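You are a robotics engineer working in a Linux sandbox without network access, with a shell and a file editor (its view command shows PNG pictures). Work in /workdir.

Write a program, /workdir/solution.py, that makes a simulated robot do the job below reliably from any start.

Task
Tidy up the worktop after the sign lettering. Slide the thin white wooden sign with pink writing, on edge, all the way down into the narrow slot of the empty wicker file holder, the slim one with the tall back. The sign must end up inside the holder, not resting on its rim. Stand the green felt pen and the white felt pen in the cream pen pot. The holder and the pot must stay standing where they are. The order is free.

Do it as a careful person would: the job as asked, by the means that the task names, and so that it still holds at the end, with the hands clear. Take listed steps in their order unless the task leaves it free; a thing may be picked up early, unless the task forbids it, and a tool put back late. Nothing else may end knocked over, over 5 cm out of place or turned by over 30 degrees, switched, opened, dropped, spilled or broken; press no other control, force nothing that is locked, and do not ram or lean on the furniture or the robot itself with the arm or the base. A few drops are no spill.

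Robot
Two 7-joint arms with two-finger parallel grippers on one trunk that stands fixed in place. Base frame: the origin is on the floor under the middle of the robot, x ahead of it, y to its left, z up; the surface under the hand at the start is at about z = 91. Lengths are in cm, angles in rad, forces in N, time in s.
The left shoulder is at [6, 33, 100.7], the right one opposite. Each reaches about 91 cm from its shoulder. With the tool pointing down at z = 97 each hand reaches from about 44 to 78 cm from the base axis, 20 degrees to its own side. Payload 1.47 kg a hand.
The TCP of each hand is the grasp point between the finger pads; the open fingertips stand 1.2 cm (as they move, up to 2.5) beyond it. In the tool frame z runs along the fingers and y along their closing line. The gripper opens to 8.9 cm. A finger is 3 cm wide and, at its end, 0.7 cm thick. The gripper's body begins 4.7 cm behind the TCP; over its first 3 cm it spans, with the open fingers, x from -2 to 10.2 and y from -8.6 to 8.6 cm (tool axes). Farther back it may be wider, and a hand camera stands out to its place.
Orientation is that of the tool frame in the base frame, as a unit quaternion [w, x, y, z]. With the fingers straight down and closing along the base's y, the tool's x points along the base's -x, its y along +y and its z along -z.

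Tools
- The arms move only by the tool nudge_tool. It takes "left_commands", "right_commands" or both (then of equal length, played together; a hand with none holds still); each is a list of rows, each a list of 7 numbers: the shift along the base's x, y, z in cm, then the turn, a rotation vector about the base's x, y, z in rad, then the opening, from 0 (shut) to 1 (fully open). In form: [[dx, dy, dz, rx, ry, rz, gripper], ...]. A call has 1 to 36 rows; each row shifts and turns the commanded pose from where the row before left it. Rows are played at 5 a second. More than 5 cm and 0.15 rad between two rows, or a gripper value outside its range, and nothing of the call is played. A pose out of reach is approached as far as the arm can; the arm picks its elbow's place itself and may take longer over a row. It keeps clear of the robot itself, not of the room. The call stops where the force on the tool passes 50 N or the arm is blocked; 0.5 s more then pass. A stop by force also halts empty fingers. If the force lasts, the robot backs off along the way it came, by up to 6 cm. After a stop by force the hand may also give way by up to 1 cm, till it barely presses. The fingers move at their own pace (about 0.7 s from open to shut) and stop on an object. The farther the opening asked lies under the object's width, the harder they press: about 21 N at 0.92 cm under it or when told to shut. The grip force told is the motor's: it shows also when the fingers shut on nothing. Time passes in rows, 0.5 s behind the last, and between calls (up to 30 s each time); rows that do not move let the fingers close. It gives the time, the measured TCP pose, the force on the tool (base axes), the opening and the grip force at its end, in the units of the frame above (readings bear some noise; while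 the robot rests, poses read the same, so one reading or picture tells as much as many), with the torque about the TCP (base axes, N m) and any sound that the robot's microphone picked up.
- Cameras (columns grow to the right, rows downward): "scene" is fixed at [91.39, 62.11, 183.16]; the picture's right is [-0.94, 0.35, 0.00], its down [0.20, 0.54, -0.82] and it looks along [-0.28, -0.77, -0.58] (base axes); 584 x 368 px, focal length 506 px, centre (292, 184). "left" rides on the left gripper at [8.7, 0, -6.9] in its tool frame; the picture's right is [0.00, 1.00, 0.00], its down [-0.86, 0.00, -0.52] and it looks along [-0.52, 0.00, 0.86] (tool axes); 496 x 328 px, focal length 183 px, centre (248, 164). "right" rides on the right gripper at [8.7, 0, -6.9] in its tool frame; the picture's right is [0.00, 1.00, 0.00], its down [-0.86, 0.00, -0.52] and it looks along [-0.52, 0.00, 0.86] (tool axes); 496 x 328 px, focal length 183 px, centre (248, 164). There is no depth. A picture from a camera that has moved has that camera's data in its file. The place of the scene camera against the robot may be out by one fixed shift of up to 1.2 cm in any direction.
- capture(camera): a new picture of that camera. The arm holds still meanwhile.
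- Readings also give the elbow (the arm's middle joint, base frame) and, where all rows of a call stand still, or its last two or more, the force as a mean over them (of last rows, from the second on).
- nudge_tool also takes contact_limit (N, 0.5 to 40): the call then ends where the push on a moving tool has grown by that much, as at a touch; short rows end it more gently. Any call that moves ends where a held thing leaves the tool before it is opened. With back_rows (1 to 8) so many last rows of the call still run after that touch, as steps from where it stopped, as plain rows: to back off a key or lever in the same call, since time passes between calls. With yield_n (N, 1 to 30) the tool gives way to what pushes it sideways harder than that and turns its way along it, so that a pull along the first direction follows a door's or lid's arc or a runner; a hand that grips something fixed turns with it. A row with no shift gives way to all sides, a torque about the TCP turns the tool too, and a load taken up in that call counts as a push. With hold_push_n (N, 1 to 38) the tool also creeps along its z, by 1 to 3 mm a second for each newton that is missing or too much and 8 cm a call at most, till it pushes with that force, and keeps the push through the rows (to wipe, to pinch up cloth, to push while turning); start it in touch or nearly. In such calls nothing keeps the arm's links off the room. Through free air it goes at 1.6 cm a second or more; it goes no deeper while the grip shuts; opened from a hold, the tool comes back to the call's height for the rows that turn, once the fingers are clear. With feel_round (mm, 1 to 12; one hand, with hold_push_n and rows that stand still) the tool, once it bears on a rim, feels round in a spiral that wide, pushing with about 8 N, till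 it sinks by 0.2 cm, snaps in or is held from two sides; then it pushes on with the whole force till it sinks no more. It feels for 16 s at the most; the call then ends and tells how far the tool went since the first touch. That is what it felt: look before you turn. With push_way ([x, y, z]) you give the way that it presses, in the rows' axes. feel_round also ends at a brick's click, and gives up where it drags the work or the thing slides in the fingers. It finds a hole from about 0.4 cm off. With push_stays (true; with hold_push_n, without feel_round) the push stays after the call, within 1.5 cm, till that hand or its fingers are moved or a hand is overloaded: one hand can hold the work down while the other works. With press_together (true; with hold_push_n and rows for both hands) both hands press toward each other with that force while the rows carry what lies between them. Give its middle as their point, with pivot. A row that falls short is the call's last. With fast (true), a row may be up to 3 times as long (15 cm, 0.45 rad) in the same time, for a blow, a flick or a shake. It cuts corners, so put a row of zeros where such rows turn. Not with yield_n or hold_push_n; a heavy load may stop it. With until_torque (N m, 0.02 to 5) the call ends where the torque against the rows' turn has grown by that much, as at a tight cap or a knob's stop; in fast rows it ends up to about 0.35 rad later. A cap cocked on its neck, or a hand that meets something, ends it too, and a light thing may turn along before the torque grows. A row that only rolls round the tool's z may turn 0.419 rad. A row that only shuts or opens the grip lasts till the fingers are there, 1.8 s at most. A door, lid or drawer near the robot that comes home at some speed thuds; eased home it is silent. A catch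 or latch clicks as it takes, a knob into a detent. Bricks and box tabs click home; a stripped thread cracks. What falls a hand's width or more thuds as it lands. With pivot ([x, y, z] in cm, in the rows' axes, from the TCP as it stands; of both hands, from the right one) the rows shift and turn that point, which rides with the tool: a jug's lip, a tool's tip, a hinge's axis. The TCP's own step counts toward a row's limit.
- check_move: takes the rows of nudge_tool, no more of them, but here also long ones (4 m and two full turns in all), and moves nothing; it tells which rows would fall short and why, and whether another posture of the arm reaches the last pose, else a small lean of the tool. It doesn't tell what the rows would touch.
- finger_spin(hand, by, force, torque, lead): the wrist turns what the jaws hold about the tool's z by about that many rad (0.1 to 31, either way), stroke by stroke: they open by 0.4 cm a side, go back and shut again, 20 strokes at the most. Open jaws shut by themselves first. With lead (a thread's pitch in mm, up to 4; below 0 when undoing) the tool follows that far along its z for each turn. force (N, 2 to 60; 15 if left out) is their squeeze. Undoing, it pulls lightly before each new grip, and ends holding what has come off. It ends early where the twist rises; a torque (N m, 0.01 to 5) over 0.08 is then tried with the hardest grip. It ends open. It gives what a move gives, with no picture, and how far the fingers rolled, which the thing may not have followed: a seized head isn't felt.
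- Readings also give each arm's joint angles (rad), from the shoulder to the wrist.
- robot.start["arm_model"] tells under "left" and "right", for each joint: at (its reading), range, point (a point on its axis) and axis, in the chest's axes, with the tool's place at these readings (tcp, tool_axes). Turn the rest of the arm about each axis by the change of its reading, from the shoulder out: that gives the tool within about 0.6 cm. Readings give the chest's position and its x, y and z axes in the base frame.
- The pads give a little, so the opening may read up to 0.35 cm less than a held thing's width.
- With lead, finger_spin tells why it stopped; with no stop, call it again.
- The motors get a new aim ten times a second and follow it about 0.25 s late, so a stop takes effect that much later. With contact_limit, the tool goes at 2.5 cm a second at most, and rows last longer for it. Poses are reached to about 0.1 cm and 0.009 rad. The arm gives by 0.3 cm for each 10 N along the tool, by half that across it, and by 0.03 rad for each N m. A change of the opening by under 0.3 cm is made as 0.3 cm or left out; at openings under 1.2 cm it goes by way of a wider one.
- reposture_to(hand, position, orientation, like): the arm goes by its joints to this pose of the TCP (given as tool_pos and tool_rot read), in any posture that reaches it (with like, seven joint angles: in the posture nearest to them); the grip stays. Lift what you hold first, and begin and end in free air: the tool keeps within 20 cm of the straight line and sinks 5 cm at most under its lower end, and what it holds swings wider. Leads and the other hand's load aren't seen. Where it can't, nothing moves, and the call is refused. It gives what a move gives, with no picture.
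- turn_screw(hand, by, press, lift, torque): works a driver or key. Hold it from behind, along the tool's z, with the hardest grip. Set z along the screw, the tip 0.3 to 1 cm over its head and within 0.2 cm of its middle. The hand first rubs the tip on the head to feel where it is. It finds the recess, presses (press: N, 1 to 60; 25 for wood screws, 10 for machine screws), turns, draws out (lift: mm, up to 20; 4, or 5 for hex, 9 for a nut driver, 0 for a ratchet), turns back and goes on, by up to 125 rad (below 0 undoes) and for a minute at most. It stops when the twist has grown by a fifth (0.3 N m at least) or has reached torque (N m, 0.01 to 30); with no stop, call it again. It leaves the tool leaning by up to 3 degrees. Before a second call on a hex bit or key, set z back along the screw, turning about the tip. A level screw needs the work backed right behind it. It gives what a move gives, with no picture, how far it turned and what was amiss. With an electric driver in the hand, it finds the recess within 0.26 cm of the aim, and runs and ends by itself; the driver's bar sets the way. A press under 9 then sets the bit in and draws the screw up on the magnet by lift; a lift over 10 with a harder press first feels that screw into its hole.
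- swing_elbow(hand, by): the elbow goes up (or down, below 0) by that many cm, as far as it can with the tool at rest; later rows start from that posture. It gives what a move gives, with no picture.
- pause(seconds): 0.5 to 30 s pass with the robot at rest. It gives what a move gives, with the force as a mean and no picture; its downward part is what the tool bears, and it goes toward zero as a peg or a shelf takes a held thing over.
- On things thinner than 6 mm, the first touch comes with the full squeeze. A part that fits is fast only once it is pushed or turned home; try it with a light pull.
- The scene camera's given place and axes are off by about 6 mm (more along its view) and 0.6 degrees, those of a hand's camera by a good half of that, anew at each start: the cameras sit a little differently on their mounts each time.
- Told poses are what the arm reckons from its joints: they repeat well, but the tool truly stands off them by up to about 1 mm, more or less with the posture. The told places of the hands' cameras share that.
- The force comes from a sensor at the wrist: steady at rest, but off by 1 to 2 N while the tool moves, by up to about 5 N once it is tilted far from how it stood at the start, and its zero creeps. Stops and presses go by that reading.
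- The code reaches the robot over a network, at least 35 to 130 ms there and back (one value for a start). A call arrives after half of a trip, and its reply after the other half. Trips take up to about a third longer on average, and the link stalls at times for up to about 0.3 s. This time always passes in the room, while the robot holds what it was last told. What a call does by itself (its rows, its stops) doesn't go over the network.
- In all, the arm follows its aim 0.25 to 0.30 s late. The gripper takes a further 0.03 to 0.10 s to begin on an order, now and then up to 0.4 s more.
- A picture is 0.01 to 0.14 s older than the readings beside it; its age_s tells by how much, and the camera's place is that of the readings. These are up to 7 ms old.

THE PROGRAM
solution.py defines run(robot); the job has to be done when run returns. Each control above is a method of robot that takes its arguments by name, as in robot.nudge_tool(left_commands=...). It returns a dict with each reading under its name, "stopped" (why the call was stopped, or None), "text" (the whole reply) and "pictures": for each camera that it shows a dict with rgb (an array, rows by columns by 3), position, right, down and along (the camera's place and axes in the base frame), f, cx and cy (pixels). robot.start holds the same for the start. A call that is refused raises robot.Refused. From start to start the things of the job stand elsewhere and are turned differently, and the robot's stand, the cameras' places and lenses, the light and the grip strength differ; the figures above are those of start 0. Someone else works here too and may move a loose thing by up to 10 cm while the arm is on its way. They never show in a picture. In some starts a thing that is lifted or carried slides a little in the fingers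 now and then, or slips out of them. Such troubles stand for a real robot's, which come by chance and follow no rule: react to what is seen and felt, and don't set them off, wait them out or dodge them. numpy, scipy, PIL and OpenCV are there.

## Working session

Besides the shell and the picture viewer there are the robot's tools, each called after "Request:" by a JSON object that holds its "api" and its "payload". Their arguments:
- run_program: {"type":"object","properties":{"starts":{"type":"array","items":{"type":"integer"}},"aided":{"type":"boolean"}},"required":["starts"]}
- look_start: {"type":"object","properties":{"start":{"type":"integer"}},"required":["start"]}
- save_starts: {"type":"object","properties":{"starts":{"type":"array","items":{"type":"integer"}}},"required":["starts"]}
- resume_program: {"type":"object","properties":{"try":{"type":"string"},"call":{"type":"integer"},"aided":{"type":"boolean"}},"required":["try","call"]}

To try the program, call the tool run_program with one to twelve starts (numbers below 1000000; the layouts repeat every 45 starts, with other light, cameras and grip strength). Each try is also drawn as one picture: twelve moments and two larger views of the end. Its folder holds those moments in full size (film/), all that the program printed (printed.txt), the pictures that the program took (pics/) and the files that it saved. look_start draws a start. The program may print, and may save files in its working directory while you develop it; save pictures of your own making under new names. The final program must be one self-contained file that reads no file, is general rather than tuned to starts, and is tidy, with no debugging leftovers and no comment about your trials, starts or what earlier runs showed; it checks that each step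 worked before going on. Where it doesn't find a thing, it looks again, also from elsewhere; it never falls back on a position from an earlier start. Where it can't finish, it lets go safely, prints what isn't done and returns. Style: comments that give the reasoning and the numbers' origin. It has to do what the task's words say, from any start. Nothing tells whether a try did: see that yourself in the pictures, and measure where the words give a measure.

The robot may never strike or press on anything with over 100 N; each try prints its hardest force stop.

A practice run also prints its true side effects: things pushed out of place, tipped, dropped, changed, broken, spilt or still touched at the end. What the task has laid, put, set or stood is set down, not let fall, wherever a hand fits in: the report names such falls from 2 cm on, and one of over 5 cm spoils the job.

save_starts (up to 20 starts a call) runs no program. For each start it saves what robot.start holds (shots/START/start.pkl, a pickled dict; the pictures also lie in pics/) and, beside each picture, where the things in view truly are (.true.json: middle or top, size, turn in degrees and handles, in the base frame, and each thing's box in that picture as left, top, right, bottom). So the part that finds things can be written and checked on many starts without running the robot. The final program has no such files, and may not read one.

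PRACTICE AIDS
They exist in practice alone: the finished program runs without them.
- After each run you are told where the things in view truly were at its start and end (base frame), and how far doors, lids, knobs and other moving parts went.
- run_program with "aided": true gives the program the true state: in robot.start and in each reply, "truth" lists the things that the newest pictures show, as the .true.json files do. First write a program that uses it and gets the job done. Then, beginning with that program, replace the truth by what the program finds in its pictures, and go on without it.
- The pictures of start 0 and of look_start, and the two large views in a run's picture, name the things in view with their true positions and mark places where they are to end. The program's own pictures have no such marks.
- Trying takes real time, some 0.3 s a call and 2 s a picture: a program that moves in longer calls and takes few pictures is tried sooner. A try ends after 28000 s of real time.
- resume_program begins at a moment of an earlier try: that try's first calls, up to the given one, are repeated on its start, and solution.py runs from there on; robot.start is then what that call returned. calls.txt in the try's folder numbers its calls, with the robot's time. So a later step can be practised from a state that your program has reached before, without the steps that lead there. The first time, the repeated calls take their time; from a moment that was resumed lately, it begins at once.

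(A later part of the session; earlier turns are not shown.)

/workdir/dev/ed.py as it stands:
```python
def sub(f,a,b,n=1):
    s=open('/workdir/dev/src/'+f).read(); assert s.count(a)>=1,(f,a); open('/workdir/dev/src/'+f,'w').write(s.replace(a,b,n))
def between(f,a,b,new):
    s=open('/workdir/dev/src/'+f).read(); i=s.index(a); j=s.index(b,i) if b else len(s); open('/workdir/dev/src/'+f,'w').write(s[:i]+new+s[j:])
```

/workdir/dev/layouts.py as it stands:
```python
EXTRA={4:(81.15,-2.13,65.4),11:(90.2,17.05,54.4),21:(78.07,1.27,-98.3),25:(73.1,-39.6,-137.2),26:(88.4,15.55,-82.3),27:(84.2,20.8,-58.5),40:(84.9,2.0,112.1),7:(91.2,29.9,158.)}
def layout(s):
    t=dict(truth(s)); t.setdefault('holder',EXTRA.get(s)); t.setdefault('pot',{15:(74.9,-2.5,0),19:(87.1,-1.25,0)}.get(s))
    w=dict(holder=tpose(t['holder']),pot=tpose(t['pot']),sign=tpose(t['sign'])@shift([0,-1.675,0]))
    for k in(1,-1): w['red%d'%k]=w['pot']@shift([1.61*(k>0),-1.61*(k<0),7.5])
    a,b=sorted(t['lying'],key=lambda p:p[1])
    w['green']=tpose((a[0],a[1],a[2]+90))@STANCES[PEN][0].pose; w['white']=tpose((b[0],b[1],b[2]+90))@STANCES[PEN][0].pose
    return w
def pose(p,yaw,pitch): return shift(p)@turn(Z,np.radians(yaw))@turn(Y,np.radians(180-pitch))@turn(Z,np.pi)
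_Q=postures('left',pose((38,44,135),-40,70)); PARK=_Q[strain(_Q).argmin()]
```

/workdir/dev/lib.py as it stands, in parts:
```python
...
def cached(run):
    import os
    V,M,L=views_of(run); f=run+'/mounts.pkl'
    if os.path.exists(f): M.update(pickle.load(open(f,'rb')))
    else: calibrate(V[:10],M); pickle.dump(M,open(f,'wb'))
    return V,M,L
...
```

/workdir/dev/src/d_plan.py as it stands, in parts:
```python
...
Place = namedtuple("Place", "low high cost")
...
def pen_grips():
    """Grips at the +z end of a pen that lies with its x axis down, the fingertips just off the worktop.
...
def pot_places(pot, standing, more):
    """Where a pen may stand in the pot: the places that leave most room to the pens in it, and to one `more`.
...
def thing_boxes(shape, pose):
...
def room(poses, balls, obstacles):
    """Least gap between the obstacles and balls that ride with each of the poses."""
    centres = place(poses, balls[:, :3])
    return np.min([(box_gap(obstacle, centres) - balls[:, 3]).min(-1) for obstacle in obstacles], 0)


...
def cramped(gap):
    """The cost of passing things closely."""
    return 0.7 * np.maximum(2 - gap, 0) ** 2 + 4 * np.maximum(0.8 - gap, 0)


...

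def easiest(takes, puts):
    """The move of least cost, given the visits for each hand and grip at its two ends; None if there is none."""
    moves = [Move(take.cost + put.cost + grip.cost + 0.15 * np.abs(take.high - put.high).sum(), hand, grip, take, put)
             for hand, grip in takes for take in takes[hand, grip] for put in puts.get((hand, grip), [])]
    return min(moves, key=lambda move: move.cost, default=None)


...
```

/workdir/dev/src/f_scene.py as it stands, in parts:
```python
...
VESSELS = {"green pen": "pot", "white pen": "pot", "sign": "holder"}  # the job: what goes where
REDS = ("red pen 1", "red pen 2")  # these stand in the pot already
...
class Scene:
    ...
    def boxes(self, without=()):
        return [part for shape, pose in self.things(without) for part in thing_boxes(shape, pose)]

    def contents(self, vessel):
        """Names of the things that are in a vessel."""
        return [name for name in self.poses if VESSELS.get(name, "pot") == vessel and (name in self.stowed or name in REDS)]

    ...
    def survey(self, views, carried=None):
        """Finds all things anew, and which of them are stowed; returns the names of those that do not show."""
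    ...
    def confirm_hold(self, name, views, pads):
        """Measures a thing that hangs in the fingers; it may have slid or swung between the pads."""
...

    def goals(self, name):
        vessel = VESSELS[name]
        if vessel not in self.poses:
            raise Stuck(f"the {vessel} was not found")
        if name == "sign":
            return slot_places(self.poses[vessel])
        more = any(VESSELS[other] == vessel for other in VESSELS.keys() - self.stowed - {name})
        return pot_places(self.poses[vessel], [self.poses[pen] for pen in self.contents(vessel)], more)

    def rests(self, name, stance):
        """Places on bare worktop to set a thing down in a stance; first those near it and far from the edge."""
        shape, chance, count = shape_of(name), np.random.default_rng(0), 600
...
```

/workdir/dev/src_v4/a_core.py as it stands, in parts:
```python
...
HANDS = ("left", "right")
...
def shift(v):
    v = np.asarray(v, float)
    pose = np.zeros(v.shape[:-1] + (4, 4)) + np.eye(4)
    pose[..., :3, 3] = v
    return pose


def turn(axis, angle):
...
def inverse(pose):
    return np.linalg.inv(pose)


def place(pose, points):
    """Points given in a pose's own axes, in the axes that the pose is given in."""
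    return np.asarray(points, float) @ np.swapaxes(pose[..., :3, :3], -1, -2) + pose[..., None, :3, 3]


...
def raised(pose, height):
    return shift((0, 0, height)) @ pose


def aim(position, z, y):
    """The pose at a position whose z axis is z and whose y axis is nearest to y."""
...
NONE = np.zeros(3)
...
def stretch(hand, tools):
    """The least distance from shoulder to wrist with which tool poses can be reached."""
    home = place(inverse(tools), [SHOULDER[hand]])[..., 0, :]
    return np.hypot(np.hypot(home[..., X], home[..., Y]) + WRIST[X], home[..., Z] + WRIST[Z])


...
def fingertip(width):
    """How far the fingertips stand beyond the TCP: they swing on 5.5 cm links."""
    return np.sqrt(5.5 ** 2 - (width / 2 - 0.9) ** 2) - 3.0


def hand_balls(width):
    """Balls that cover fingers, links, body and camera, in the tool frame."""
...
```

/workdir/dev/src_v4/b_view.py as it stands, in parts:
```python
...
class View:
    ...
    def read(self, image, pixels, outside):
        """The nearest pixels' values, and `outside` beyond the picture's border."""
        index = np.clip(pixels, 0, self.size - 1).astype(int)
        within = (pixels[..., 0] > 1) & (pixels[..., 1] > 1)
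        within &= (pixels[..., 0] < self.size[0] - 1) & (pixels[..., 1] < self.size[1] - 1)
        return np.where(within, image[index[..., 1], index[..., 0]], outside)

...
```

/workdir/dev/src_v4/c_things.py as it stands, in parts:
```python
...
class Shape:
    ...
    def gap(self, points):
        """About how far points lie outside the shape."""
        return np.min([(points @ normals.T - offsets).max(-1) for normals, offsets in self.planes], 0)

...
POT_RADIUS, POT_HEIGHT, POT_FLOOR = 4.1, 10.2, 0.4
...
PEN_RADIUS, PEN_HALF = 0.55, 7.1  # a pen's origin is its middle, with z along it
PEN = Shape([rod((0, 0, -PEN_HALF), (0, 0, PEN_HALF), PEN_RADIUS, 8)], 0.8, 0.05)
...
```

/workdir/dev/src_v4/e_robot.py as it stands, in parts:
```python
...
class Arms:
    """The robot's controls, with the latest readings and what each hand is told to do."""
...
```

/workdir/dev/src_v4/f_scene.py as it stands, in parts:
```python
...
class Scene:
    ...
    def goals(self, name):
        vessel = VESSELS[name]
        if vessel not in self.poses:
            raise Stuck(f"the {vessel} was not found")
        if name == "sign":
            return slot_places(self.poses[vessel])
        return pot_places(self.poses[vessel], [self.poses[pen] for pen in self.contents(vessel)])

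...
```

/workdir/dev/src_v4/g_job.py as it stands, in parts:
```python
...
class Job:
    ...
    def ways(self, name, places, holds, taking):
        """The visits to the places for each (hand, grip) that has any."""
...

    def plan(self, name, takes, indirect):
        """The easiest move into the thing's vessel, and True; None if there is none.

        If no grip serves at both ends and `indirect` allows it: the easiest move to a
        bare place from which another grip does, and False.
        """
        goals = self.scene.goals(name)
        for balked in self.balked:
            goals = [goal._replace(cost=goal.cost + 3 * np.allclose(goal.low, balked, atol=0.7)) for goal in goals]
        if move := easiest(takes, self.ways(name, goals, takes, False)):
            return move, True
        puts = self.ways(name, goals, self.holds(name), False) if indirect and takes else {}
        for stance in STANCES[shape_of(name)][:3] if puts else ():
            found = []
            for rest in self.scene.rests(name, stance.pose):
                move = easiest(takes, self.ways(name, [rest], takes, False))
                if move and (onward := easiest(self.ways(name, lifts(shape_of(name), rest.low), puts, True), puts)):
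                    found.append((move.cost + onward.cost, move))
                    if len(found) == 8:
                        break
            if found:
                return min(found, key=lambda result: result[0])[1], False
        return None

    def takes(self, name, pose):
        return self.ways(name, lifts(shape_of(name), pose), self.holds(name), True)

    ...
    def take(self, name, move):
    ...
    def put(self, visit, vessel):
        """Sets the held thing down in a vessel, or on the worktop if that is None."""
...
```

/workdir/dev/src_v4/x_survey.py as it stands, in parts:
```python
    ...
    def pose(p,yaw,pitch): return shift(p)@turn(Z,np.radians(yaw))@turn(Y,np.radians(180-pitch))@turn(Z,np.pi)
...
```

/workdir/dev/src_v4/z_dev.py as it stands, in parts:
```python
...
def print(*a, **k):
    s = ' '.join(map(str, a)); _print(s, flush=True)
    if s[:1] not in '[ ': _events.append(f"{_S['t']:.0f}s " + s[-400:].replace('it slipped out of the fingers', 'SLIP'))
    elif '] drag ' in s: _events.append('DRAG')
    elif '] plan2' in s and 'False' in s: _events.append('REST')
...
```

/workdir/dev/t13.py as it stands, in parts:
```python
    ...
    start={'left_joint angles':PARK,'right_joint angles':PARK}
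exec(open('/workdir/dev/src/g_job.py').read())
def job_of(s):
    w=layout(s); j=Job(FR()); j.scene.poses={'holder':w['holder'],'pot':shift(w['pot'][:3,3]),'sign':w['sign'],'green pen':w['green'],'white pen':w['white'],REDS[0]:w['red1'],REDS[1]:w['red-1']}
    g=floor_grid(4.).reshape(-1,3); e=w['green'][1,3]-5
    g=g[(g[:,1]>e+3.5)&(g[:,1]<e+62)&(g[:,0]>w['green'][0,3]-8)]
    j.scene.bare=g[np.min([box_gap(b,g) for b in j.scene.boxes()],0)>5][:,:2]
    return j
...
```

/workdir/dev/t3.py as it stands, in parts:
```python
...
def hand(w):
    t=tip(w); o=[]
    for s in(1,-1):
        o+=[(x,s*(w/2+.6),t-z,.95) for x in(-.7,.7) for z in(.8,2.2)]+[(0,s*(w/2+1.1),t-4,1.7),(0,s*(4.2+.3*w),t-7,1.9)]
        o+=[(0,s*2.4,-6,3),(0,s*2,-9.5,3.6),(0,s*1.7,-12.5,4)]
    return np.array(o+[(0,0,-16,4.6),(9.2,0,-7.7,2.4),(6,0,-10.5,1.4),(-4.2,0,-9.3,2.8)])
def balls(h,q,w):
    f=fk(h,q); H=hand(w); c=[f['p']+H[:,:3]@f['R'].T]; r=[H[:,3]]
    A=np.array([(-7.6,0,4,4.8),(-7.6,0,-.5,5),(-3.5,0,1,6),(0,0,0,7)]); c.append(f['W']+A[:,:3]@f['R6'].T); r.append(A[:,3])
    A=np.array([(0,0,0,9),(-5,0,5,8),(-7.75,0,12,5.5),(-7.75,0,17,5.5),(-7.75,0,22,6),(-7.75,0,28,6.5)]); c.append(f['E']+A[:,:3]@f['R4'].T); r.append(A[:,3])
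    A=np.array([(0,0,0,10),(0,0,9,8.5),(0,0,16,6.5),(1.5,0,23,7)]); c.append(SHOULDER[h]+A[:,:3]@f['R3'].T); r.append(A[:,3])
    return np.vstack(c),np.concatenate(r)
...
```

```bash
cd /workdir && cat > dev/t41.py <<'E'
exec(open('/workdir/dev/t13.py').read().split("def one")[0])
def desc(j,n,m,P):
    S=j.scene; p=m.put.place.low
    f,tp=place(inverse(P)@p,[(0,0,-7.1),(0,0,7.1)]); b=np.arctan2(tp[1],tp[0]); r=f[0]*np.cos(b)+f[1]*np.sin(b)
    ax=place(p,[(0,0,z) for z in np.linspace(-7.1,7.1,15)])
    gaps=[PEN.gap(place(inverse(S.poses[o]),ax)).min()-.55 for o in S.contents('pot')]
    hg=room((p@m.grip.pose)[None],hand_balls(1.7),S.boxes([n]))[0]
    return f"{n[0]} {m.cost:4.1f} {m.hand[0]}{np.arcsin(-m.grip.pose[2,2]):.2f}{'U' if m.grip.pose[2,0]<0 else ' '} r{r:4.1f} b{np.degrees(b)%360:3.0f} g{min(gaps[:2]):.1f}{'/%.1f'%gaps[2] if len(gaps)>2 else ''} h{hg:.1f}"
def one(s):
    j=job_of(s); S=j.scene; out=[]; P=layout(s)['pot']; t=time.time()
    a,b='green pen','white pen'
    later=j.plan(b,j.takes(b,S.poses[b]),False)
    if not later: return f'{s} no later'
    later=later[0]; out.append('('+desc(j,b,later,P)+')')
    goals=pot_places(S.poses['pot'],[S.poses[p] for p in S.contents('pot')]+[later.put.place.low],False)
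    tool=later.put.place.low@later.grip.pose; balls=hand_balls(1.7)
    pts=place(tool,balls[:,:3])
    goals=[g._replace(cost=g.cost+cramped((PEN.gap(place(inverse(g.low),pts))-balls[:,3]).min())) for g in goals]
    tk=j.takes(a,S.poses[a]); m=easiest(tk,j.ways(a,goals,tk,False))
    if not m: return f'{s} {out} NONE'
    out.append(desc(j,a,m,P)); S.poses[a]=m.put.place.low; S.stowed.add(a)
    p=j.plan(b,j.takes(b,S.poses[b]),False)
    out.append(desc(j,b,p[0],P) if p else 'NONE')
    return f"{s:2d} "+' | '.join(out)+f' {time.time()-t:.0f}s'
if __name__=='__main__':
    import multiprocessing as mp
    with mp.Pool(2) as pool:
        for r in pool.imap(one,list(map(int,sys.argv[1:]))): print(r,flush=True)
E
OMP_NUM_THREADS=1 python dev/t41.py 1 5 10 13 15 16 18 19 26 27 28 29 31 32 33 38 39 42 43 3
```

```text
 1 (w  1.7 r0.25  r 1.2 b 79 g0.7 h1.2) | g  2.4 r0.25  r 1.2 b169 g1.0 h1.2 | w  1.5 r0.25  r 1.2 b 79 g0.6/1.5 h1.2 5s
 5 (w  1.6 r0.25  r 1.2 b181 g0.8 h1.2) | g  3.8 l0.50  r 1.2 b 91 g0.9 h1.2 | w  1.5 r0.25  r 1.2 b181 g0.6/0.8 h1.2 7s
10 (w  2.6 r-0.00  r 1.2 b 81 g0.8 h1.2) | g  9.9 r0.25  r 2.1 b141 g2.2 h1.4 | w  3.6 r0.25  r 1.6 b201 g0.8/0.7 h1.3 6s
13 (w  2.0 r-0.00  r 1.2 b 84 g0.8 h1.2) | g  4.0 r-0.00  r 2.1 b159 g1.8 h1.4 | w  1.9 r-0.00  r 1.2 b 84 g0.8/1.6 h1.2 4s
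15 (w  3.3 r0.25  r 1.2 b180 g0.8 h1.2) | g  6.7 r0.50  r 1.2 b 75 g0.6 h0.5 | w  2.5 r0.25  r 1.2 b180 g0.8/0.8 h1.2 3s
16 (w  1.9 r-0.00  r 1.2 b 90 g0.9 h1.2) | g  3.6 r-0.00  r 2.1 b165 g1.7 h1.4 | w  1.8 r-0.00  r 1.2 b 90 g0.9/1.6 h1.2 5s
18 (w  3.1 r-0.00  r 1.2 b 83 g0.8 h1.2) | g  4.4 r-0.00  r 2.1 b143 g2.2 h1.1 | w  2.4 r-0.00  r 1.2 b 83 g0.7/1.6 h1.2 4s
19 (w  2.9 r-0.00  r 1.2 b 90 g0.9 h1.2) | g 10.0 r0.25  r 2.1 b240 g0.0 h1.3 | w  2.1 r0.25  r 1.2 b150 g1.3/1.4 h1.2 5s
26 (w  1.8 r0.25  r 1.2 b 79 g0.7 h1.2) | g  4.6 r-0.00  r 1.6 b154 g1.6 h1.3 | w  1.7 r0.25  r 1.2 b 79 g0.7/1.5 h1.2 4s
27 (w  2.0 l0.25  r 1.2 b191 g0.6 h1.2) | g  5.2 r0.25  r 1.2 b 71 g0.6 h0.6 | w  2.0 l0.25  r 1.2 b176 g0.8/0.9 h1.2 5s
28 (w  8.6 r0.25  r 1.2 b212 g0.3 h0.3) | g 10.4 r0.25  r 2.1 b317 g0.3 h1.1 | w 10.0 r0.50  r 0.7 b197 g1.2/0.5 h0.4 1s
29 (w  2.5 r0.25  r 1.2 b 90 g0.9 h1.2) | g  2.2 r0.25  r 1.2 b180 g0.8 h1.2 | w  1.8 r0.25  r 1.2 b 75 g0.6/1.5 h1.2 7s
31 (w  2.4 r0.25  r 1.2 b 76 g0.7 h1.2) | g  2.7 r-0.00  r 1.2 b181 g0.8 h1.2 | w  1.7 r0.25  r 1.2 b 76 g0.7/1.5 h1.2 4s
32 (w  1.9 r0.25  r 1.2 b186 g0.7 h1.2) | g  2.0 r-0.00  r 1.2 b 81 g0.8 h1.2 | w  1.8 r0.25  r 1.2 b186 g0.8/0.7 h1.2 9s
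33 (w  2.1 r-0.00  r 1.2 b 84 g0.8 h1.3) | g  3.7 r-0.00  r 1.6 b159 g1.5 h1.3 | w  2.0 r-0.00  r 1.2 b 84 g0.7/1.6 h1.3 4s
38 (w  2.7 r0.25  r 1.2 b 76 g0.7 h1.1) | g  5.4 r0.25  r 2.1 b136 g2.3 h1.0 | w  2.0 r0.25  r 1.2 b 76 g0.7/1.5 h1.1 2s
39 (w  2.3 r0.25  r 1.2 b 84 g0.8 h1.2) | g  2.3 r0.25  r 1.2 b174 g0.9 h1.2 | w  1.6 r0.25  r 1.2 b 84 g0.6/1.6 h1.2 4s
42 (w  3.9 r-0.00  r 1.2 b 88 g0.9 h0.8) | g  8.8 r0.25  r 2.1 b328 g0.1 h1.1 | w  3.2 r-0.00  r 1.2 b 88 g0.9/1.6 h0.8 1s
43 (w  2.5 r0.25  r 1.2 b187 g0.7 h1.1) | g  3.4 r0.25  r 1.2 b 97 g1.1 h1.2 | w  2.4 r0.25  r 1.2 b187 g0.6/0.7 h1.1 5s
 3 (w  2.4 r0.25  r 1.2 b188 g0.7 h1.2) | g  2.1 r0.25  r 1.2 b 83 g0.8 h1.2 | w  1.7 r0.25  r 1.2 b173 g0.6/1.0 h1.2 8s
```

```bash
cd /workdir && python - <<'E'
exec(open('/workdir/dev/ed.py').read())
between('d_plan.py','def pot_places','def thing_boxes','''def pot_places(pot, standing, more):
    """Where a pen may stand in the pot: the places that leave most room to the pens in it, and to one `more`.

    It leans straight outward on the rim with its foot near the middle. The farther out
    the foot is, the sooner the pen rolls along the rim and knocks the others over.
    """
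    def crowded(gap, upright):  # an upright pen falls at the least touch
        return 6 * np.maximum(1 - gap / (1.0 if upright else 0.5), 0) ** 2

    poses, costs = [], []
    feet = ((0.7, 0), (1.2, 0), (0, 0.2), (1.6, 1.6), (-1.5, 1), (2.1, 3))  # how far out the foot is, and the cost
    for bearing, (foot, cost) in itertools.product(np.radians(np.arange(0, 360, 15)), feet):
        # At the rim, the pen's axis is a pen's radius and 0.2 cm of play inside the 3.8 cm opening.
        low = np.array([foot, 0, POT_FLOOR + 0.05])
        poses.append(shift(pot[:3, 3]) @ turn(Z, bearing) @ aim(low, (3.05, 0, POT_HEIGHT) - low, (0, 1, 0)))
        swept = place(poses[-1], [(0, 0, z) for z in range(15)])[:, None] + [(0, 0, z) for z in range(15)]
        costs.append(cost + sum(crowded(PEN.gap(place(inverse(pen), swept)).min() - PEN_RADIUS, pen[Z, Z] > 0.998)
                                for pen in standing))
    poses, costs = np.array(poses), np.array(costs)
    if more:
        axes = place(poses, [(0, 0, z) for z in range(15)])
        gaps = np.linalg.norm(axes[:, None] - axes, axis=-1).min(-1) - 2 * PEN_RADIUS
        costs = costs + (costs + crowded(gaps, False)).min(1)
    rolls = turn(Z, np.radians(np.arange(0, 360, 12))) @ shift((0, 0, PEN_HALF))
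    return [Place(low, raised(low, 2 * PEN_HALF + 1.2), costs[i] - costs.min())
            for i in np.argsort(costs)[:48] for low in poses[i] @ rolls]


''')
E
OMP_NUM_THREADS=1 python dev/t41.py 10 13 15 16 18 19 26 27 28 33 38 42
```

```text
10 (w  2.6 r-0.00  r 1.2 b 81 g0.8 h1.2) | g  8.8 r0.25  r 1.6 b141 g1.8 h1.3 | w  3.0 r0.25  r 1.6 b201 g0.5/0.7 h1.3 6s
13 (w  2.0 r-0.00  r 1.2 b 84 g0.8 h1.2) | g  3.8 r-0.00  r 1.2 b159 g1.2 h1.2 | w  1.9 r-0.00  r 1.2 b 84 g0.4/1.6 h1.2 7s
15 (w  3.3 r0.25  r 1.2 b180 g0.8 h1.2) | g  7.0 r-0.00  r 2.1 b135 g2.3 h0.9 | w  3.1 r0.25  r 0.7 b180 g0.5/0.7 h1.1 3s
16 (w  1.9 r-0.00  r 1.2 b 90 g0.9 h1.2) | g  3.5 r0.25  r 1.2 b165 g1.1 h1.1 | w  1.9 r-0.00  r 1.2 b 75 g0.6/1.5 h1.2 6s
18 (w  3.1 r-0.00  r 1.2 b 83 g0.8 h1.2) | g  4.2 r-0.00  r 1.6 b143 g1.8 h1.1 | w  2.4 r-0.00  r 1.2 b 83 g0.4/1.6 h1.2 5s
19 (w  2.9 r-0.00  r 1.2 b 90 g0.9 h1.2) | g 11.5 r0.25  r 2.1 b240 g0.0 h1.3 | w  2.1 r0.25  r 1.2 b150 g1.3/1.4 h1.2 5s
26 (w  1.9 r0.25  r 1.2 b 94 g1.0 h1.2) | g  4.7 r-0.00  r 1.6 b154 g1.6 h1.3 | w  1.8 r0.25  r 1.2 b 94 g0.4/1.7 h1.2 6s
27 (w  2.1 l0.25  r 1.2 b176 g0.9 h1.2) | g  5.4 r-0.00  r 1.2 b 86 g0.9 h0.4 | w  2.0 l0.25  r 1.2 b176 g0.6/0.9 h1.2 9s
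28 (w  9.4 r0.25  r 1.2 b212 g0.3 h0.3) | g 11.0 r0.25  r 2.1 b317 g0.3 h1.1 | w  8.9 r0.25  r 1.2 b212 g1.6/0.3 h0.3 1s
33 (w  2.1 r-0.00  r 1.2 b 84 g0.8 h1.3) | g  3.1 r-0.00  r 1.2 b159 g1.2 h1.2 | w  2.0 r-0.00  r 1.2 b 84 g0.4/1.6 h1.3 7s
38 (w  3.2 r-0.00  r 1.2 b 91 g0.9 h1.2) | g  6.3 r0.25  r 2.1 b136 g2.3 h1.0 | w  2.4 r-0.00  r 1.2 b 91 g0.4/1.6 h1.2 4s
42 (w  3.9 r-0.00  r 1.2 b 88 g0.9 h0.8) | g 10.5 r0.25  r 2.1 b328 g0.1 h1.1 | w  3.2 r-0.00  r 1.2 b 88 g0.9/1.6 h0.8 2s
```

```bash
cd /workdir && python - <<'E'
exec(open('/workdir/dev/ed.py').read())
between('d_plan.py','def pot_places','def thing_boxes','''def crowded(gap, upright):
    """The cost of passing close by a pen in the pot; an upright one falls at the least touch."""
    return 6 * np.maximum(1 - gap / (1.0 if upright else 0.5), 0) ** 2


def pot_places(pot, standing, more):
    """Where a pen may stand in the pot: the places that leave most room to the pens in it, and to one `more`.

    It leans straight outward on the rim with its foot near the middle. The farther out
    the foot is, the sooner the pen rolls along the rim and knocks the others over.
    """
    found, axis = [], np.array([(0, 0, z) for z in range(15)])
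    feet = ((0.7, 0), (1.2, 0), (0, 0.2), (1.6, 1.6), (-1.5, 1), (2.1, 3))  # how far out the foot is, and the cost
    for bearing, (foot, cost) in itertools.product(np.radians(np.arange(0, 360, 15)), feet):
        # At the rim, the pen's axis is a pen's radius and 0.2 cm of play inside the 3.8 cm opening.
        low = np.array([foot, 0, POT_FLOOR + 0.05])
        pose = shift(pot[:3, 3]) @ turn(Z, bearing) @ aim(low, (3.05, 0, POT_HEIGHT) - low, (0, 1, 0))
        for pen in standing:
            swept = place(inverse(pen), place(pose, axis)[:, None] + axis)
            cost += crowded(PEN.gap(swept).min() - PEN_RADIUS, pen[Z, Z] > 0.998)
        found.append((cost, pose @ shift((0, 0, PEN_HALF))))
    costs, poses = map(np.array, zip(*sorted(found, key=lambda result: result[0])[:56]))
    rolled = poses[:, None] @ turn(Z, np.radians(np.arange(0, 360, 12)))
    if more:
        costs = costs + second_pen_costs(rolled, costs, standing)
    return [Place(low, raised(low, 2 * PEN_HALF + 1.2), cost - costs.min()) for cost, lows in zip(costs, rolled) for low in lows]


def second_pen_costs(rolled, costs, standing):
    """For a pen at each place in the pot, the cost of the best place left for a second one and the hand that brings it."""
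    grips, balls = pen_grips(), hand_balls(1.7)
    tools = rolled[:, :, None] @ np.array([grip.pose for grip in grips])
    far = np.min([stretch(hand, tools) for hand in HANDS], 0)
    ranks = costs[:, None, None] + [grip.cost for grip in grips] + 0.1 * np.maximum(far - 59, 0) ** 2
    ranks += sum(cramped(room(tools, balls, thing_boxes(PEN, pen))) for pen in standing)
    ranks, tools = ranks.reshape(len(costs), -1), tools.reshape(len(costs), -1, 4, 4)
    best = np.argsort(ranks)[:, :40]
    ranks, tools = np.take_along_axis(ranks, best, 1), np.take_along_axis(tools, best[..., None, None], 1)
    axes = place(rolled[:, 0], [(0, 0, z) for z in range(-7, 8)])
    return np.array([(ranks + cramped(room(tools, balls, thing_boxes(PEN, first)))
                      + crowded(PEN.gap(place(inverse(first), axes)).min(1, keepdims=True) - PEN_RADIUS, False)).min()
                     for first in rolled[:, 0]])


''')
E
cat > dev/t41.py <<'E'
exec(open('/workdir/dev/t13.py').read().split("def one")[0])
def desc(j,n,m,P):
    S=j.scene; p=m.put.place.low
    f,tp=place(inverse(P)@p,[(0,0,-7.1),(0,0,7.1)]); b=np.arctan2(tp[1],tp[0]); r=f[0]*np.cos(b)+f[1]*np.sin(b)
    ax=place(p,[(0,0,z) for z in np.linspace(-7.1,7.1,15)])
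    gaps=[PEN.gap(place(inverse(S.poses[o]),ax)).min()-.55 for o in S.contents('pot')]
    hg=room((p@m.grip.pose)[None],hand_balls(1.7),[b for o in S.contents('pot') for b in thing_boxes(PEN,S.poses[o])])[0]
    return f"{n[0]} {m.cost:4.1f} {m.hand[0]}{abs(np.arcsin(-m.grip.pose[2,2])):.2f}{'U' if m.grip.pose[2,0]<0 else ' '} r{r:4.1f} b{np.degrees(b)%360:3.0f} g{min(gaps[:2]):.1f}{'/%.1f'%gaps[2] if len(gaps)>2 else ''} h{hg:.1f}"
def one(s):
    j=job_of(s); S=j.scene; out=[]; P=layout(s)['pot']; t=time.time()
    for n in 'green pen','white pen':
        p=j.plan(n,j.takes(n,S.poses[n]),False)
        if not p: out.append('NONE'); continue
        out.append(desc(j,n,p[0],P)); S.poses[n]=p[0].put.place.low; S.stowed.add(n)
    return f"{s:2d} "+' | '.join(out)+f' {time.time()-t:.0f}s'
if __name__=='__main__':
    import multiprocessing as mp
    with mp.Pool(2) as pool:
        for r in pool.imap(one,list(map(int,sys.argv[1:]))): print(r,flush=True)
E
OMP_NUM_THREADS=1 python dev/t41.py 1 5 10 13 15 16 18 19 26 27 28 29 31 32 33 38 39 42 43
```

```text
 1 g  2.2 r0.25  r 1.2 b169 g1.0 h1.2 | w  1.5 r0.25  r 1.2 b 79 g0.6/1.5 h1.2 7s
 5 g  1.8 r0.25  r 1.2 b181 g0.8 h1.7 | w  6.3 l0.50  r 1.2 b 91 g0.6/1.6 h0.4 7s
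10 g  1.8 r0.00  r 1.2 b 81 g0.8 h1.2 | w  2.4 r0.25  r 1.2 b171 g0.6/1.0 h2.6 5s
13 g  3.0 r0.00  r 1.2 b159 g1.2 h1.6 | w  1.9 r0.00  r 1.2 b 84 g0.4/1.6 h1.4 6s
15 g  2.8 r0.25  r 1.2 b180 g0.8 h1.7 | w  7.1 r0.50  r 1.2 b 75 g0.6/1.5 h0.8 2s
16 g  2.6 r0.00  r 1.2 b 90 g0.9 h1.5 | w  9.7 r0.25  r 2.1 b 45 g0.4/2.4 h0.7 5s
18 g  2.3 r0.00  r 1.2 b 83 g0.8 h1.4 | w  6.6 r0.50  r 0.7 b188 g0.5/0.6 h0.6 5s
19 g  2.1 r0.00  r 1.2 b 90 g0.9 h1.4 | w  2.1 r0.25  r 1.2 b180 g0.6/0.8 h2.4 4s
26 g  3.7 r0.00  r 1.2 b154 g1.3 h1.5 | w  1.7 r0.25  r 1.2 b 79 g0.4/1.5 h1.2 5s
27 g  5.1 r0.00  r 1.2 b176 g0.9 h1.1 | w  4.8 r0.00  r 1.2 b 86 g0.6/1.6 h0.4 6s
28 g 10.0 r0.50  r 1.6 b212 g0.5 h0.5 | w 10.8 r0.25  r 2.1 b317 g0.3/0.5 h1.0 1s
29 g  2.2 r0.25  r 1.2 b180 g0.8 h1.3 | w  1.8 r0.25  r 1.2 b 90 g0.6/1.6 h1.5 7s
31 g  2.3 r0.00  r 1.2 b166 g1.1 h1.7 | w  1.8 r0.25  r 1.2 b 91 g0.4/1.6 h1.1 5s
32 g  2.0 r0.00  r 1.2 b 81 g0.8 h1.2 | w  1.7 r0.25  r 1.2 b171 g0.6/1.0 h1.6 9s
33 g  3.0 r0.00  r 1.2 b159 g1.2 h1.6 | w  2.0 r0.00  r 1.2 b 84 g0.4/1.6 h1.6 5s
38 g  5.0 r0.00  r 1.2 b136 g1.5 h1.0 | w  2.1 r0.25  r 1.6 b 76 g0.3/1.9 h1.1 3s
39 g  2.3 r0.25  r 1.2 b174 g0.9 h1.4 | w  1.6 r0.25  r 1.2 b 84 g0.6/1.6 h1.3 5s
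42 g  3.1 r0.00  r 1.2 b 88 g0.9 h0.8 | w 10.9 r0.25  r 2.1 b328 g0.1/0.8 h1.1 2s
43 g  3.4 r0.25  r 1.2 b 97 g1.1 h1.3 | w  2.5 r0.25  r 1.2 b172 g0.4/1.0 h1.4 6s
```

```bash
cd /workdir && python - <<'E'
exec(open('/workdir/dev/ed.py').read())
between('d_plan.py','def crowded','def thing_boxes','''def crowded(gap, upright):
    """The cost of passing close by a pen in the pot; an upright one falls at the least touch."""
    return 6 * np.maximum(1 - gap / (1.0 if upright else 0.5), 0) ** 2


def pot_places(pot, standing):
    """Where a pen may stand in the pot: the places that leave most room to the pens in it.

    Best it leans straight outward on the rim with its foot near the middle. The farther
    out the foot is, the sooner the pen rolls along the rim and knocks the others over.
    """
    found, axis = [], np.array([(0, 0, z) for z in range(15)])
    # How far out the pen is at the floor and at the rim, and the cost. It touches the rim at 3.25 cm.
    slants = ((0.7, 3.05, 0), (1.2, 3.05, 0), (0, 3.05, 0.2), (-1.5, 3.05, 1), (1.6, 3.05, 1.6), (2.4, 2.4, 3))
    for bearing, (foot, mouth, cost) in itertools.product(np.radians(np.arange(0, 360, 15)), slants):
        low = np.array([foot, 0, POT_FLOOR + 0.05])
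        pose = shift(pot[:3, 3]) @ turn(Z, bearing) @ aim(low, (mouth, 0, POT_HEIGHT) - low, (0, 1, 0))
        for pen in standing:
            swept = place(inverse(pen), place(pose, axis)[:, None] + axis)
            cost += crowded(PEN.gap(swept).min() - PEN_RADIUS, pen[Z, Z] > 0.998)
        found.append((cost, pose @ shift((0, 0, PEN_HALF))))
    rolls = turn(Z, np.radians(np.arange(0, 360, 12)))
    return [Place(low, raised(low, 2 * PEN_HALF + 1.2), cost)
            for cost, pose in sorted(found, key=lambda result: result[0])[:60] for low in pose @ rolls]


''')
sub('d_plan.py','def easiest(','''def leaving_room(places, takes, obstacles):
    """Places in the pot, each with the cost of the best one that it leaves to a second pen and the hand that brings that."""
    lows, _, costs = map(np.array, zip(*places))
    tools = np.array([lows @ grip.pose for _, grip in takes])
    far = np.array([stretch(hand, lows @ grip.pose) for hand, grip in takes])
    ranks = np.array([costs + grip.cost + min(take.cost for take in takes[hand, grip]) for hand, grip in takes])
    balls = hand_balls(next(iter(takes))[1].loose)
    ranks += 0.1 * np.maximum(far - 59, 0) ** 2 + cramped(room(tools, balls, obstacles))
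    _, samples, spots = np.unique(lows[:, :3, 3].round(3), axis=0, return_index=True, return_inverse=True)
    # The best hands for each spot; a spot's places differ only in how the pen is rolled.
    best = [np.argsort(np.where(spots.ravel() == k, ranks, np.inf), None)[:30] for k in range(len(samples))]
    ranks, tools = ranks.ravel()[best], tools.reshape(-1, 4, 4)[best]
    axes = place(lows[samples], [(0, 0, z) for z in range(-7, 8)])
    left = np.array([(ranks + cramped(room(tools, balls, thing_boxes(PEN, first)))
                      + crowded(PEN.gap(place(inverse(first), axes)).min(1, keepdims=True) - PEN_RADIUS, False)).min()
                     for first in lows[samples]])
    return [spot._replace(cost=spot.cost + more) for spot, more in zip(places, left[spots.ravel()] - left.min())]


def easiest(''')
sub('f_scene.py','''        more = any(VESSELS[other] == vessel for other in VESSELS.keys() - self.stowed - {name})
        return pot_places(self.poses[vessel], [self.poses[pen] for pen in self.contents(vessel)], more)''',
'''        return pot_places(self.poses[vessel], [self.poses[pen] for pen in self.contents(vessel)])''')
sub('g_job.py','''    def plan(self, name, takes, indirect):''','''    def goals(self, name):
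        """The places for a thing in its vessel, with regard to what comes after it and to where it would not go down."""
        scene, goals = self.scene, self.scene.goals(name)
        for later in VESSELS.keys() & scene.poses.keys() - scene.stowed - {name}:
            if VESSELS[later] == VESSELS[name] and (takes := self.takes(later, scene.poses[later])):
                goals = leaving_room(goals, takes, scene.boxes([name, later]))
        for balked in self.balked:
            goals = [goal._replace(cost=goal.cost + 3 * np.allclose(goal.low, balked, atol=0.7)) for goal in goals]
        return goals

    def plan(self, name, takes, indirect):''')
sub('g_job.py','''        goals = self.scene.goals(name)
        for balked in self.balked:
            goals = [goal._replace(cost=goal.cost + 3 * np.allclose(goal.low, balked, atol=0.7)) for goal in goals]
        if move''','''        goals = self.goals(name)
        if move''')
E
OMP_NUM_THREADS=1 python dev/t41.py 5 13 15 16 18 26 27 28 38 42 0 2
```

```text
 5 g  3.9 r0.00  r 1.2 b121 g1.4 h1.4 | w  3.0 r0.25  r 1.2 b196 g0.4/0.6 h1.5 9s
13 g  3.2 r0.00  r 1.2 b159 g1.2 h1.6 | w  2.5 r0.00  r 1.2 b 84 g0.4/1.6 h1.4 6s
15 g  5.3 r0.00U r 1.2 b135 g1.5 h0.9 | w  5.1 r0.25  r 1.6 b210 g0.7/0.5 h1.3 3s
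16 g  2.9 r0.25  r 1.2 b165 g1.1 h1.1 | w  2.7 r0.00  r 1.2 b 75 g0.6/1.5 h1.4 6s
18 g  4.1 r0.00  r 1.2 b143 g1.5 h1.2 | w  4.4 r0.00  r 1.2 b 68 g0.4/1.6 h1.2 5s
26 g  4.0 r0.00  r 1.2 b154 g1.3 h1.5 | w  2.6 r0.25  r 1.2 b 79 g0.4/1.5 h1.2 6s
27 g  4.7 r0.00  r 1.2 b176 g0.9 h1.1 | w  4.9 r0.00  r 1.2 b 86 g0.6/1.6 h0.4 6s
28 g 16.7 r0.25  r 1.2 b212 g0.3 h0.3 | w 12.8 r0.25  r 1.6 b317 g0.1/0.2 h1.3 1s
38 g  5.0 r0.00  r 1.2 b136 g1.5 h1.0 | w  4.6 r0.25  r 1.6 b 76 g0.3/1.9 h1.1 4s
42 g 10.6 r0.00  r 1.6 b103 g1.4 h0.8 | w  8.4 r0.00  r-0.0 b 58 g0.3/0.5 h0.8 2s
 0 g  2.4 r0.00  r 1.2 b172 g1.0 h1.6 | w  2.9 r0.00  r 1.2 b 82 g0.6/1.6 h1.1 7s
 2 g  2.2 r0.00  r 1.2 b177 g0.9 h1.5 | w  1.9 r0.00  r 1.2 b 87 g0.6/1.6 h2.6 12s
```

```bash
cd /workdir && cat > dev/t42.py <<'E'
exec(open('/workdir/dev/t41.py').read().split("def one")[0])
def one(s):
    out=[]; rng=np.random.default_rng(s)
    for k in range(3):
        j=job_of(s); S=j.scene; P=layout(s)['pot']
        for n in REDS+('green pen',):
            if n in REDS and rng.random()<.3: continue
            b=rng.uniform(0,6.28); f=np.array([-2.7 if rng.random()<.7 else 0,rng.normal(0,.6),.45]); S.poses[n]=P@turn(Z,b)@aim(f,(3.2,0,10.2)-f,(0,1,0))@shift((0,0,7.1))
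        S.stowed.add('green pen'); n='white pen'
        p=j.plan(n,j.takes(n,S.poses[n]),False)
        out.append(desc(j,n,p[0],P)[1:] if p else 'NONE')
    return f"{s:2d} "+' | '.join(out)
if __name__=='__main__':
    import multiprocessing as mp
    with mp.Pool(2) as pool:
        for r in pool.imap(one,list(map(int,sys.argv[1:]))): print(r,flush=True)
E
OMP_NUM_THREADS=1 python dev/t42.py 5 13 15 16 18 26 27 28 38 42 19 43 33 25
```

```text
Traceback (most recent call last):
  File "/workdir/dev/t42.py", line 1, in <module>
    exec(open('/workdir/dev/t41.py').read().split("def one")[0])
    ~~~~^^^^^^^^^^^^^^^^^^^^^^^^^^^^^^^^^^^^^^^^^^^^^^^^^^^^^^^^
  File "<string>", line 1
    exec(open('/workdir/dev/t13.py').read().split("
                                                  ^
SyntaxError: unterminated string literal (detected at line 1)
```

```bash
cd /workdir && sed -i '1s/.*/exec(open("\/workdir\/dev\/t41.py").read().split("\\ndef one")[0])/' dev/t42.py && OMP_NUM_THREADS=1 python dev/t42.py 5 13 15 16 18 26 27 28 38 42 19 43 33 25
```

```text
 5   3.3 r0.25  r 1.6 b196 g1.1/0.8 h1.4 |   5.4 l0.25  r 2.4 b151 g1.7/0.9 h1.1 |   4.7 r0.00  r 1.6 b301 g0.7/0.4 h0.8
13   3.2 r0.25  r 1.6 b 69 g0.4/1.9 h1.7 |   4.5 r0.00  r 2.4 b 99 g0.7/2.9 h1.6 |   3.6 r0.50  r 1.2 b159 g0.4/1.2 h0.9
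15   5.4 r0.00  r 2.4 b225 g0.8/1.2 h1.2 |   5.2 r0.25  r 2.4 b270 g1.0/0.5 h1.5 |   7.1 r0.50  r 2.4 b135 g0.5/1.0 h0.9
16   4.8 r0.00  r 2.4 b105 g0.8/0.6 h1.2 |   4.7 r0.00  r 1.6 b345 g1.1/0.7 h1.3 |   4.2 r0.00  r 1.6 b240 g1.0/1.4 h3.2
18   5.0 r0.00  r 2.4 b323 g0.5/0.6 h2.5 |   4.3 r0.00  r 1.6 b158 g0.7/1.5 h1.6 |   8.5 r0.50  r 2.4 b 98 g0.8/2.9 h0.5
26   3.3 r0.25  r 1.6 b304 g0.8/0.9 h4.2 |   4.0 r0.25  r 1.6 b 49 g0.3/1.9 h1.3 |   5.6 r0.25  r 2.4 b 34 g0.5/1.0 h0.8
27   2.7 l0.25  r 1.2 b206 g0.4/1.3 h2.0 |   6.0 l0.50  r 2.4 b131 g0.5/0.7 h1.4 |   3.3 r0.00  r 1.6 b 56 g0.5/1.1 h2.2
28  11.0 r0.50  r 1.6 b212 g0.2/0.5 h0.5 |   9.5 r0.00  r 2.4 b332 g0.8/0.6 h0.5 |   9.1 r0.50  r 1.6 b212 g1.1/0.5 h0.5
38   4.0 r0.25  r 1.6 b241 g0.4/1.3 h1.3 |   6.6 r0.25  r 1.6 b301 g0.5/1.1 h0.9 |   5.5 r0.50  r 1.6 b121 g1.2/2.0 h0.9
42   4.5 r0.00  r 1.6 b 58 g0.7/2.0 h1.0 |   6.6 r0.25  r 1.6 b 73 g0.5/0.5 h1.0 |   5.8 r0.50  r 1.6 b193 g0.4/0.6 h0.9
19   5.3 r0.25  r 2.4 b210 g0.6/0.5 h1.3 |   4.8 r0.00  r 2.4 b240 g0.5/1.1 h1.9 |   5.5 r0.25  r 1.6 b270 g0.6/1.1 h1.3
43   4.9 r0.25  r 2.4 b262 g0.7/1.2 h3.7 |   3.9 r0.25  r 1.6 b187 g0.7/1.0 h1.2 |   6.8 r0.50  r 2.4 b 67 g0.4/0.9 h1.2
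33   4.6 r0.00  r 2.4 b339 g0.9/1.3 h2.3 |   5.5 r0.00  r 1.6 b 69 g0.7/1.9 h1.3 |   2.8 r0.00  r 1.2 b 99 g0.9/0.6 h1.4
25   4.5 r0.25  r 1.6 b189 g0.7/1.0 h1.2 |   2.9 r0.50  r 1.2 b174 g0.6/1.3 h2.4 |   4.6 r0.25  r 1.6 b354 g1.1/0.9 h2.7
```

```bash
cd /workdir && for s in 18 11; do sed 's/  */ /g' runs/025_start$s/printed.txt | grep -B4 -A2 "no place" | grep -v "find\|inpot" | cut -c1-230 | head -14; echo; done
```

```text
[367|507] plan2 4.49 True [-0.53 0.94 1.11 1.24 1.08 1.35 1.29] [64.14 -3.21 98.54]
[391|538] hold white pen 0.43 <[ 64.05 -0.57 115.08] x[-0.21 0.93 0.29] z[ 0.04 -0.29 0.96]> 17 4.73 ERR [-0.45 0.33 -1.42] true yaw -168.0 tilt 17
The white pen: it has slid in the fingers.
[391|538] TROUBLE white pen TRUE ['[61.9, -3.6, 97.9] y-166.0 t28', '[64.5, -0.9, 116.5] y-168.0 t17', '[63.2, -0.8, 98.1] y-19.0 t24', '[61.1, -0.5, 97.9] y38.0 t27']
In finishing: there is no place to set it down.
In finishing: there is no place to set it down.
In finishing: there is no place to set it down.
 stopped: stopped in row 20 (right hand): the force on the tool changed by as much as was asked; the commanded pose now 
Not done: the white pen is not in the pot.
Not done: the sign is not in the holder.
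[394|552] RESULT {'green pen'}
 165s The white pen: it did not come to rest at the right depth.|224s The white pen: it did not come to rest at the right depth.|266s The white pen: it did not come to rest at the right depth.|315s The white pen: it did not come t
END r1.8t28 r1.5t14 r1.5t27 r1.7t24 r2.8t17 sign[-20.9 -6.7 7.7] t0 cpu 69 pics 109

[170|192] plan2 7.52 True [-0.2 0.68 0.22 1.1 1.41 1.7 1.35] [ 67.4 -10.01 98.54]
[182|205] hold white pen 0.31 <[ 67.89 -13.3 114.77] x[-0.12 0.81 -0.57] z[-0.1 0.56 0.82]> 17 8.04 ERR [ 0.49 -3.4 0.97] true yaw -167.0 tilt 1
The white pen: it has slid in the fingers.
[182|205] TROUBLE white pen TRUE ['[68.6, -6.2, 97.7] y117.0 t31', '[67.4, -9.9, 113.8] y-167.0 t1', '[68.8, -8.3, 97.8] y-121.0 t29', '[67.0, -7.5, 97.7] y-121.0 t31']
The white pen: there is no place to set it down.
[183|208] TROUBLE white pen TRUE ['[68.6, -6.2, 97.7] y117.0 t31', '[67.4, -9.9, 113.8] y-167.0 t1', '[68.8, -8.3, 97.8] y-121.0 t29', '[67.0, -7.5, 97.7] y-121.0 t31']
--
[223|254] hold white pen 0.31 <[ 67.88 -13.14 114.75] x[-0.12 0.79 -0.6 ] z[-0.1 0.59 0.8 ]> 17 0.41 ERR [ 0.58 -3.24 0.95] true yaw -167.0 tilt 1
The white pen: this grip does not serve to bring it there.
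[223|254] TROUBLE white pen TRUE ['[68.6, -6.2, 97.7] y117.0 t31', '[67.3, -9.9, 113.8] y-167.0 t1', '[68.8, -8.3, 97.8] y-121.0 t29', '[67.0, -7.5, 97.7] y-121.0 t31']
In finishing: there is no place to set it down.
In finishing: there is no place to set it down.
In finishing: there is no place to set it down.
 stopped: stopped in row 33 (right hand): the force on the tool changed by as much as was asked; the commanded pose now 
```

```bash
cd /workdir && cat > dev/t43.py <<'E'
exec(open('/workdir/dev/lib.py').read())
import re
def events(run):
    V,M,L=cached(run); out=[]
    txt=open(run+'/printed.txt').read()
    calls=[(int(c),n) for c,n in re.findall(r'\[(\d+)\|\d+\] hold (\w+ pen)',txt)]
    if not calls: return
    S=Scene(); S.survey(V[:10])
    for c,n in calls:
        idx=[i for i,e in enumerate(L) if c-2<=e['call']<=c]
        if len(idx)!=3: continue
        st=L[idx[-1]]['st']; hand=min(HANDS,key=lambda h:abs(st[h+'_opening']-1.08))
        A=Arms.__new__(Arms); A.readings=st; tool=A.tool(hand); pads=tool@shift((0,0,fingertip(1.08)-1))
        T=[t for i in idx for t in L[i]['truth'] if t['name']=='felt pen' and 'centre' in t]
        if not T: continue
        t=min(T,key=lambda t:abs(np.linalg.norm(t['centre']-pads[:3,3])-6)+3*abs((t['centre']-pads[:3,3])@pads[:3,1])); cen=np.array(t['centre'])
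        # axis: in the plane of the pads, with the true tilt, passing near the pads
        an=np.linspace(0,2*np.pi,720); D=np.cos(an)[:,None]*pads[:3,0]+np.sin(an)[:,None]*pads[:3,2]
        tl=min(t['tilt'],180-t['tilt']); tip=(tool@shift((0,0,fingertip(1.08)-.5)))[:3,3]
        cost=np.abs(np.degrees(np.arccos(np.abs(D[:,2])))-tl)/3+np.linalg.norm(cen+5.8*D-tip,axis=1)
        if cost.min()>2.2: continue
        yield c,n,[V[i] for i in idx],pads,aim(cen,D[cost.argmin()],pads[:3,1]),S
if __name__=='__main__':
  E=[]
  for run in sys.argv[1:]:
    for c,n,vs,pads,true,S in events(run) or ():
        if n!='white pen': continue
        row=[]
        for sw in(0,.2,-.5):
            S.poses[n]=pads@turn(Y,sw)@inverse(pads)@true
            got=[]
            def note(*a): got.append(a)
            S.confirm_hold(n,vs,pads)
            e=place(S.poses[n],[(0,0,-7.1)])[0]-place(true,[(0,0,-7.1)])[0]; al=e@true[:3,2]
            row.append(f"{got[-1][2]:.2f} {got[-1][-1] if len(got[-1])>6 else 0:.2f} e{np.linalg.norm(e-al*true[:3,2]):4.1f}/{al:4.1f}")
        print(run[5:],c,'up' if abs(true[2,2])>.7 else 'fl',' | '.join(row),flush=True)
E
OMP_NUM_THREADS=1 python dev/t43.py runs/025_start{11,18,2,17,19,3,6,15}
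```

```text
025_start11 100 fl 0.88 0.00 e 0.0/-0.0 | 0.88 0.00 e 0.3/ 0.0 | 0.88 0.00 e 0.1/ 0.1
025_start11 119 up 0.53 0.00 e11.0/ 7.5 | 0.53 0.00 e11.0/ 7.5 | 0.53 0.00 e11.1/ 7.5
025_start11 139 up 0.50 0.00 e10.8/ 7.5 | 0.48 0.00 e11.0/ 7.4 | 0.50 0.00 e10.9/ 7.4
025_start11 150 fl 0.63 0.00 e 0.0/ 0.0 | 0.65 0.00 e 0.3/ 0.1 | 0.60 0.00 e 0.2/ 0.1
025_start11 170 fl 0.65 0.00 e 0.0/ 0.0 | 0.64 0.00 e 0.1/ 0.1 | 0.60 0.00 e 0.2/ 0.1
025_start11 182 up 0.28 0.00 e11.9/10.6 | 0.31 0.00 e 4.0/ 0.3 | 0.39 0.00 e12.1/13.1
025_start11 203 up 0.30 0.00 e 0.7/-0.2 | 0.27 0.00 e12.0/10.5 | 0.40 0.00 e12.0/13.0
025_start11 223 up 0.29 0.00 e12.0/10.5 | 0.31 0.00 e 6.3/ 1.3 | 0.39 0.00 e12.1/13.0
025_start18 101 fl 0.91 0.00 e 0.0/-0.0 | 0.91 0.00 e 0.1/ 0.1 | 0.87 0.00 e 0.1/ 0.1
025_start18 122 up 0.33 0.00 e 0.5/-1.7 | 0.33 0.00 e 0.6/-1.6 | 0.30 0.00 e 3.4/ 0.1
025_start18 146 up 0.39 0.00 e 0.5/-1.4 | 0.32 0.00 e 8.0/ 2.4 | 0.32 0.00 e 7.8/ 1.8
025_start18 164 up 0.58 0.00 e 0.0/ 0.0 | 0.58 0.00 e 0.3/-0.2 | 0.52 0.00 e 0.2/-0.3
025_start18 188 up 0.53 0.00 e 1.0/-0.5 | 0.54 0.00 e 1.0/-0.5 | 0.47 0.00 e 1.0/-0.5
025_start18 192 up 0.53 0.00 e 1.8/-0.2 | 0.54 0.00 e 1.8/-0.2 | 0.46 0.00 e 1.7/-0.3
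025_start18 223 up 0.74 0.00 e 0.0/-0.0 | 0.74 0.00 e 0.1/-0.0 | 0.68 0.00 e 0.1/-0.0
025_start18 247 up 0.83 0.00 e 0.0/ 0.0 | 0.84 0.00 e 0.0/ 0.1 | 0.76 0.00 e 0.0/ 0.1
025_start18 257 up 0.50 0.00 e 0.4/-0.5 | 0.50 0.00 e 0.4/-0.5 | 0.43 0.00 e 0.5/-0.5
025_start18 281 up 0.48 0.00 e 0.6/-0.4 | 0.50 0.00 e 0.6/-0.4 | 0.43 0.00 e 0.6/-0.4
025_start18 286 up 0.45 0.00 e 0.0/-0.0 | 0.46 0.00 e 1.1/-0.3 | 0.39 0.00 e 1.3/-0.2
025_start18 310 up 0.70 0.00 e 0.0/ 0.0 | 0.71 0.00 e 0.4/ 0.1 | 0.67 0.00 e 0.3/ 0.1
025_start18 334 up 0.71 0.00 e 0.0/-0.0 | 0.64 0.00 e 0.1/ 0.1 | 0.64 0.00 e 0.0/ 0.0
025_start18 344 up 0.53 0.00 e 3.0/-0.1 | 0.54 0.00 e 3.0/-0.1 | 0.47 0.00 e 3.0/-0.1
025_start18 367 up 0.51 0.00 e 4.9/-1.1 | 0.51 0.00 e 4.5/ 0.6 | 0.48 0.00 e 4.5/ 0.7
025_start18 391 up 0.51 0.00 e 0.5/-0.7 | 0.52 0.00 e 0.5/-0.7 | 0.45 0.00 e 0.5/-0.7
025_start2 101 fl 0.91 0.00 e 0.0/ 0.0 | 0.91 0.00 e 0.3/-0.3 | 0.92 0.00 e 0.0/-0.2
025_start2 114 up 0.46 0.00 e 0.0/-0.0 | 0.46 0.00 e 0.3/-0.0 | 0.46 0.00 e 0.2/-0.1
025_start17 94 fl 0.89 0.00 e 0.0/-0.0 | 0.90 0.00 e 0.2/ 0.1 | 0.91 0.00 e 0.2/ 0.1
025_start17 112 up 0.75 0.00 e 0.0/-0.0 | 0.76 0.00 e 0.1/-0.2 | 0.68 0.00 e 0.1/-0.2
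025_start19 99 fl 0.77 0.00 e 0.0/-0.0 | 0.77 0.00 e 0.2/ 0.1 | 0.79 0.00 e 0.1/ 0.1
025_start19 115 up 0.72 0.00 e 0.0/-0.0 | 0.71 0.00 e 0.1/ 0.1 | 0.71 0.00 e 0.1/ 0.1
025_start3 151 fl 0.71 0.00 e 0.0/-0.0 | 0.71 0.00 e 0.2/ 0.1 | 0.72 0.00 e 0.1/ 0.2
025_start3 167 up 0.70 0.00 e 0.0/ 0.0 | 0.71 0.00 e 0.5/-0.2 | 0.71 0.00 e 0.5/-0.2
025_start6 100 fl 0.78 0.00 e 0.0/-0.0 | 0.78 0.00 e 0.1/-0.0 | 0.74 0.00 e 0.3/ 0.0
025_start6 118 up 0.95 0.00 e 0.0/-0.0 | 0.95 0.00 e 0.0/-0.2 | 0.94 0.00 e 0.1/-0.2
025_start15 100 fl 0.81 0.00 e 0.0/ 0.0 | 0.80 0.00 e 0.0/ 0.2 | 0.78 0.00 e 0.0/ 0.4
025_start15 117 up 0.76 0.00 e 0.0/ 0.0 | 0.75 0.00 e 0.4/ 0.2 | 0.69 0.00 e 0.4/ 0.2
```

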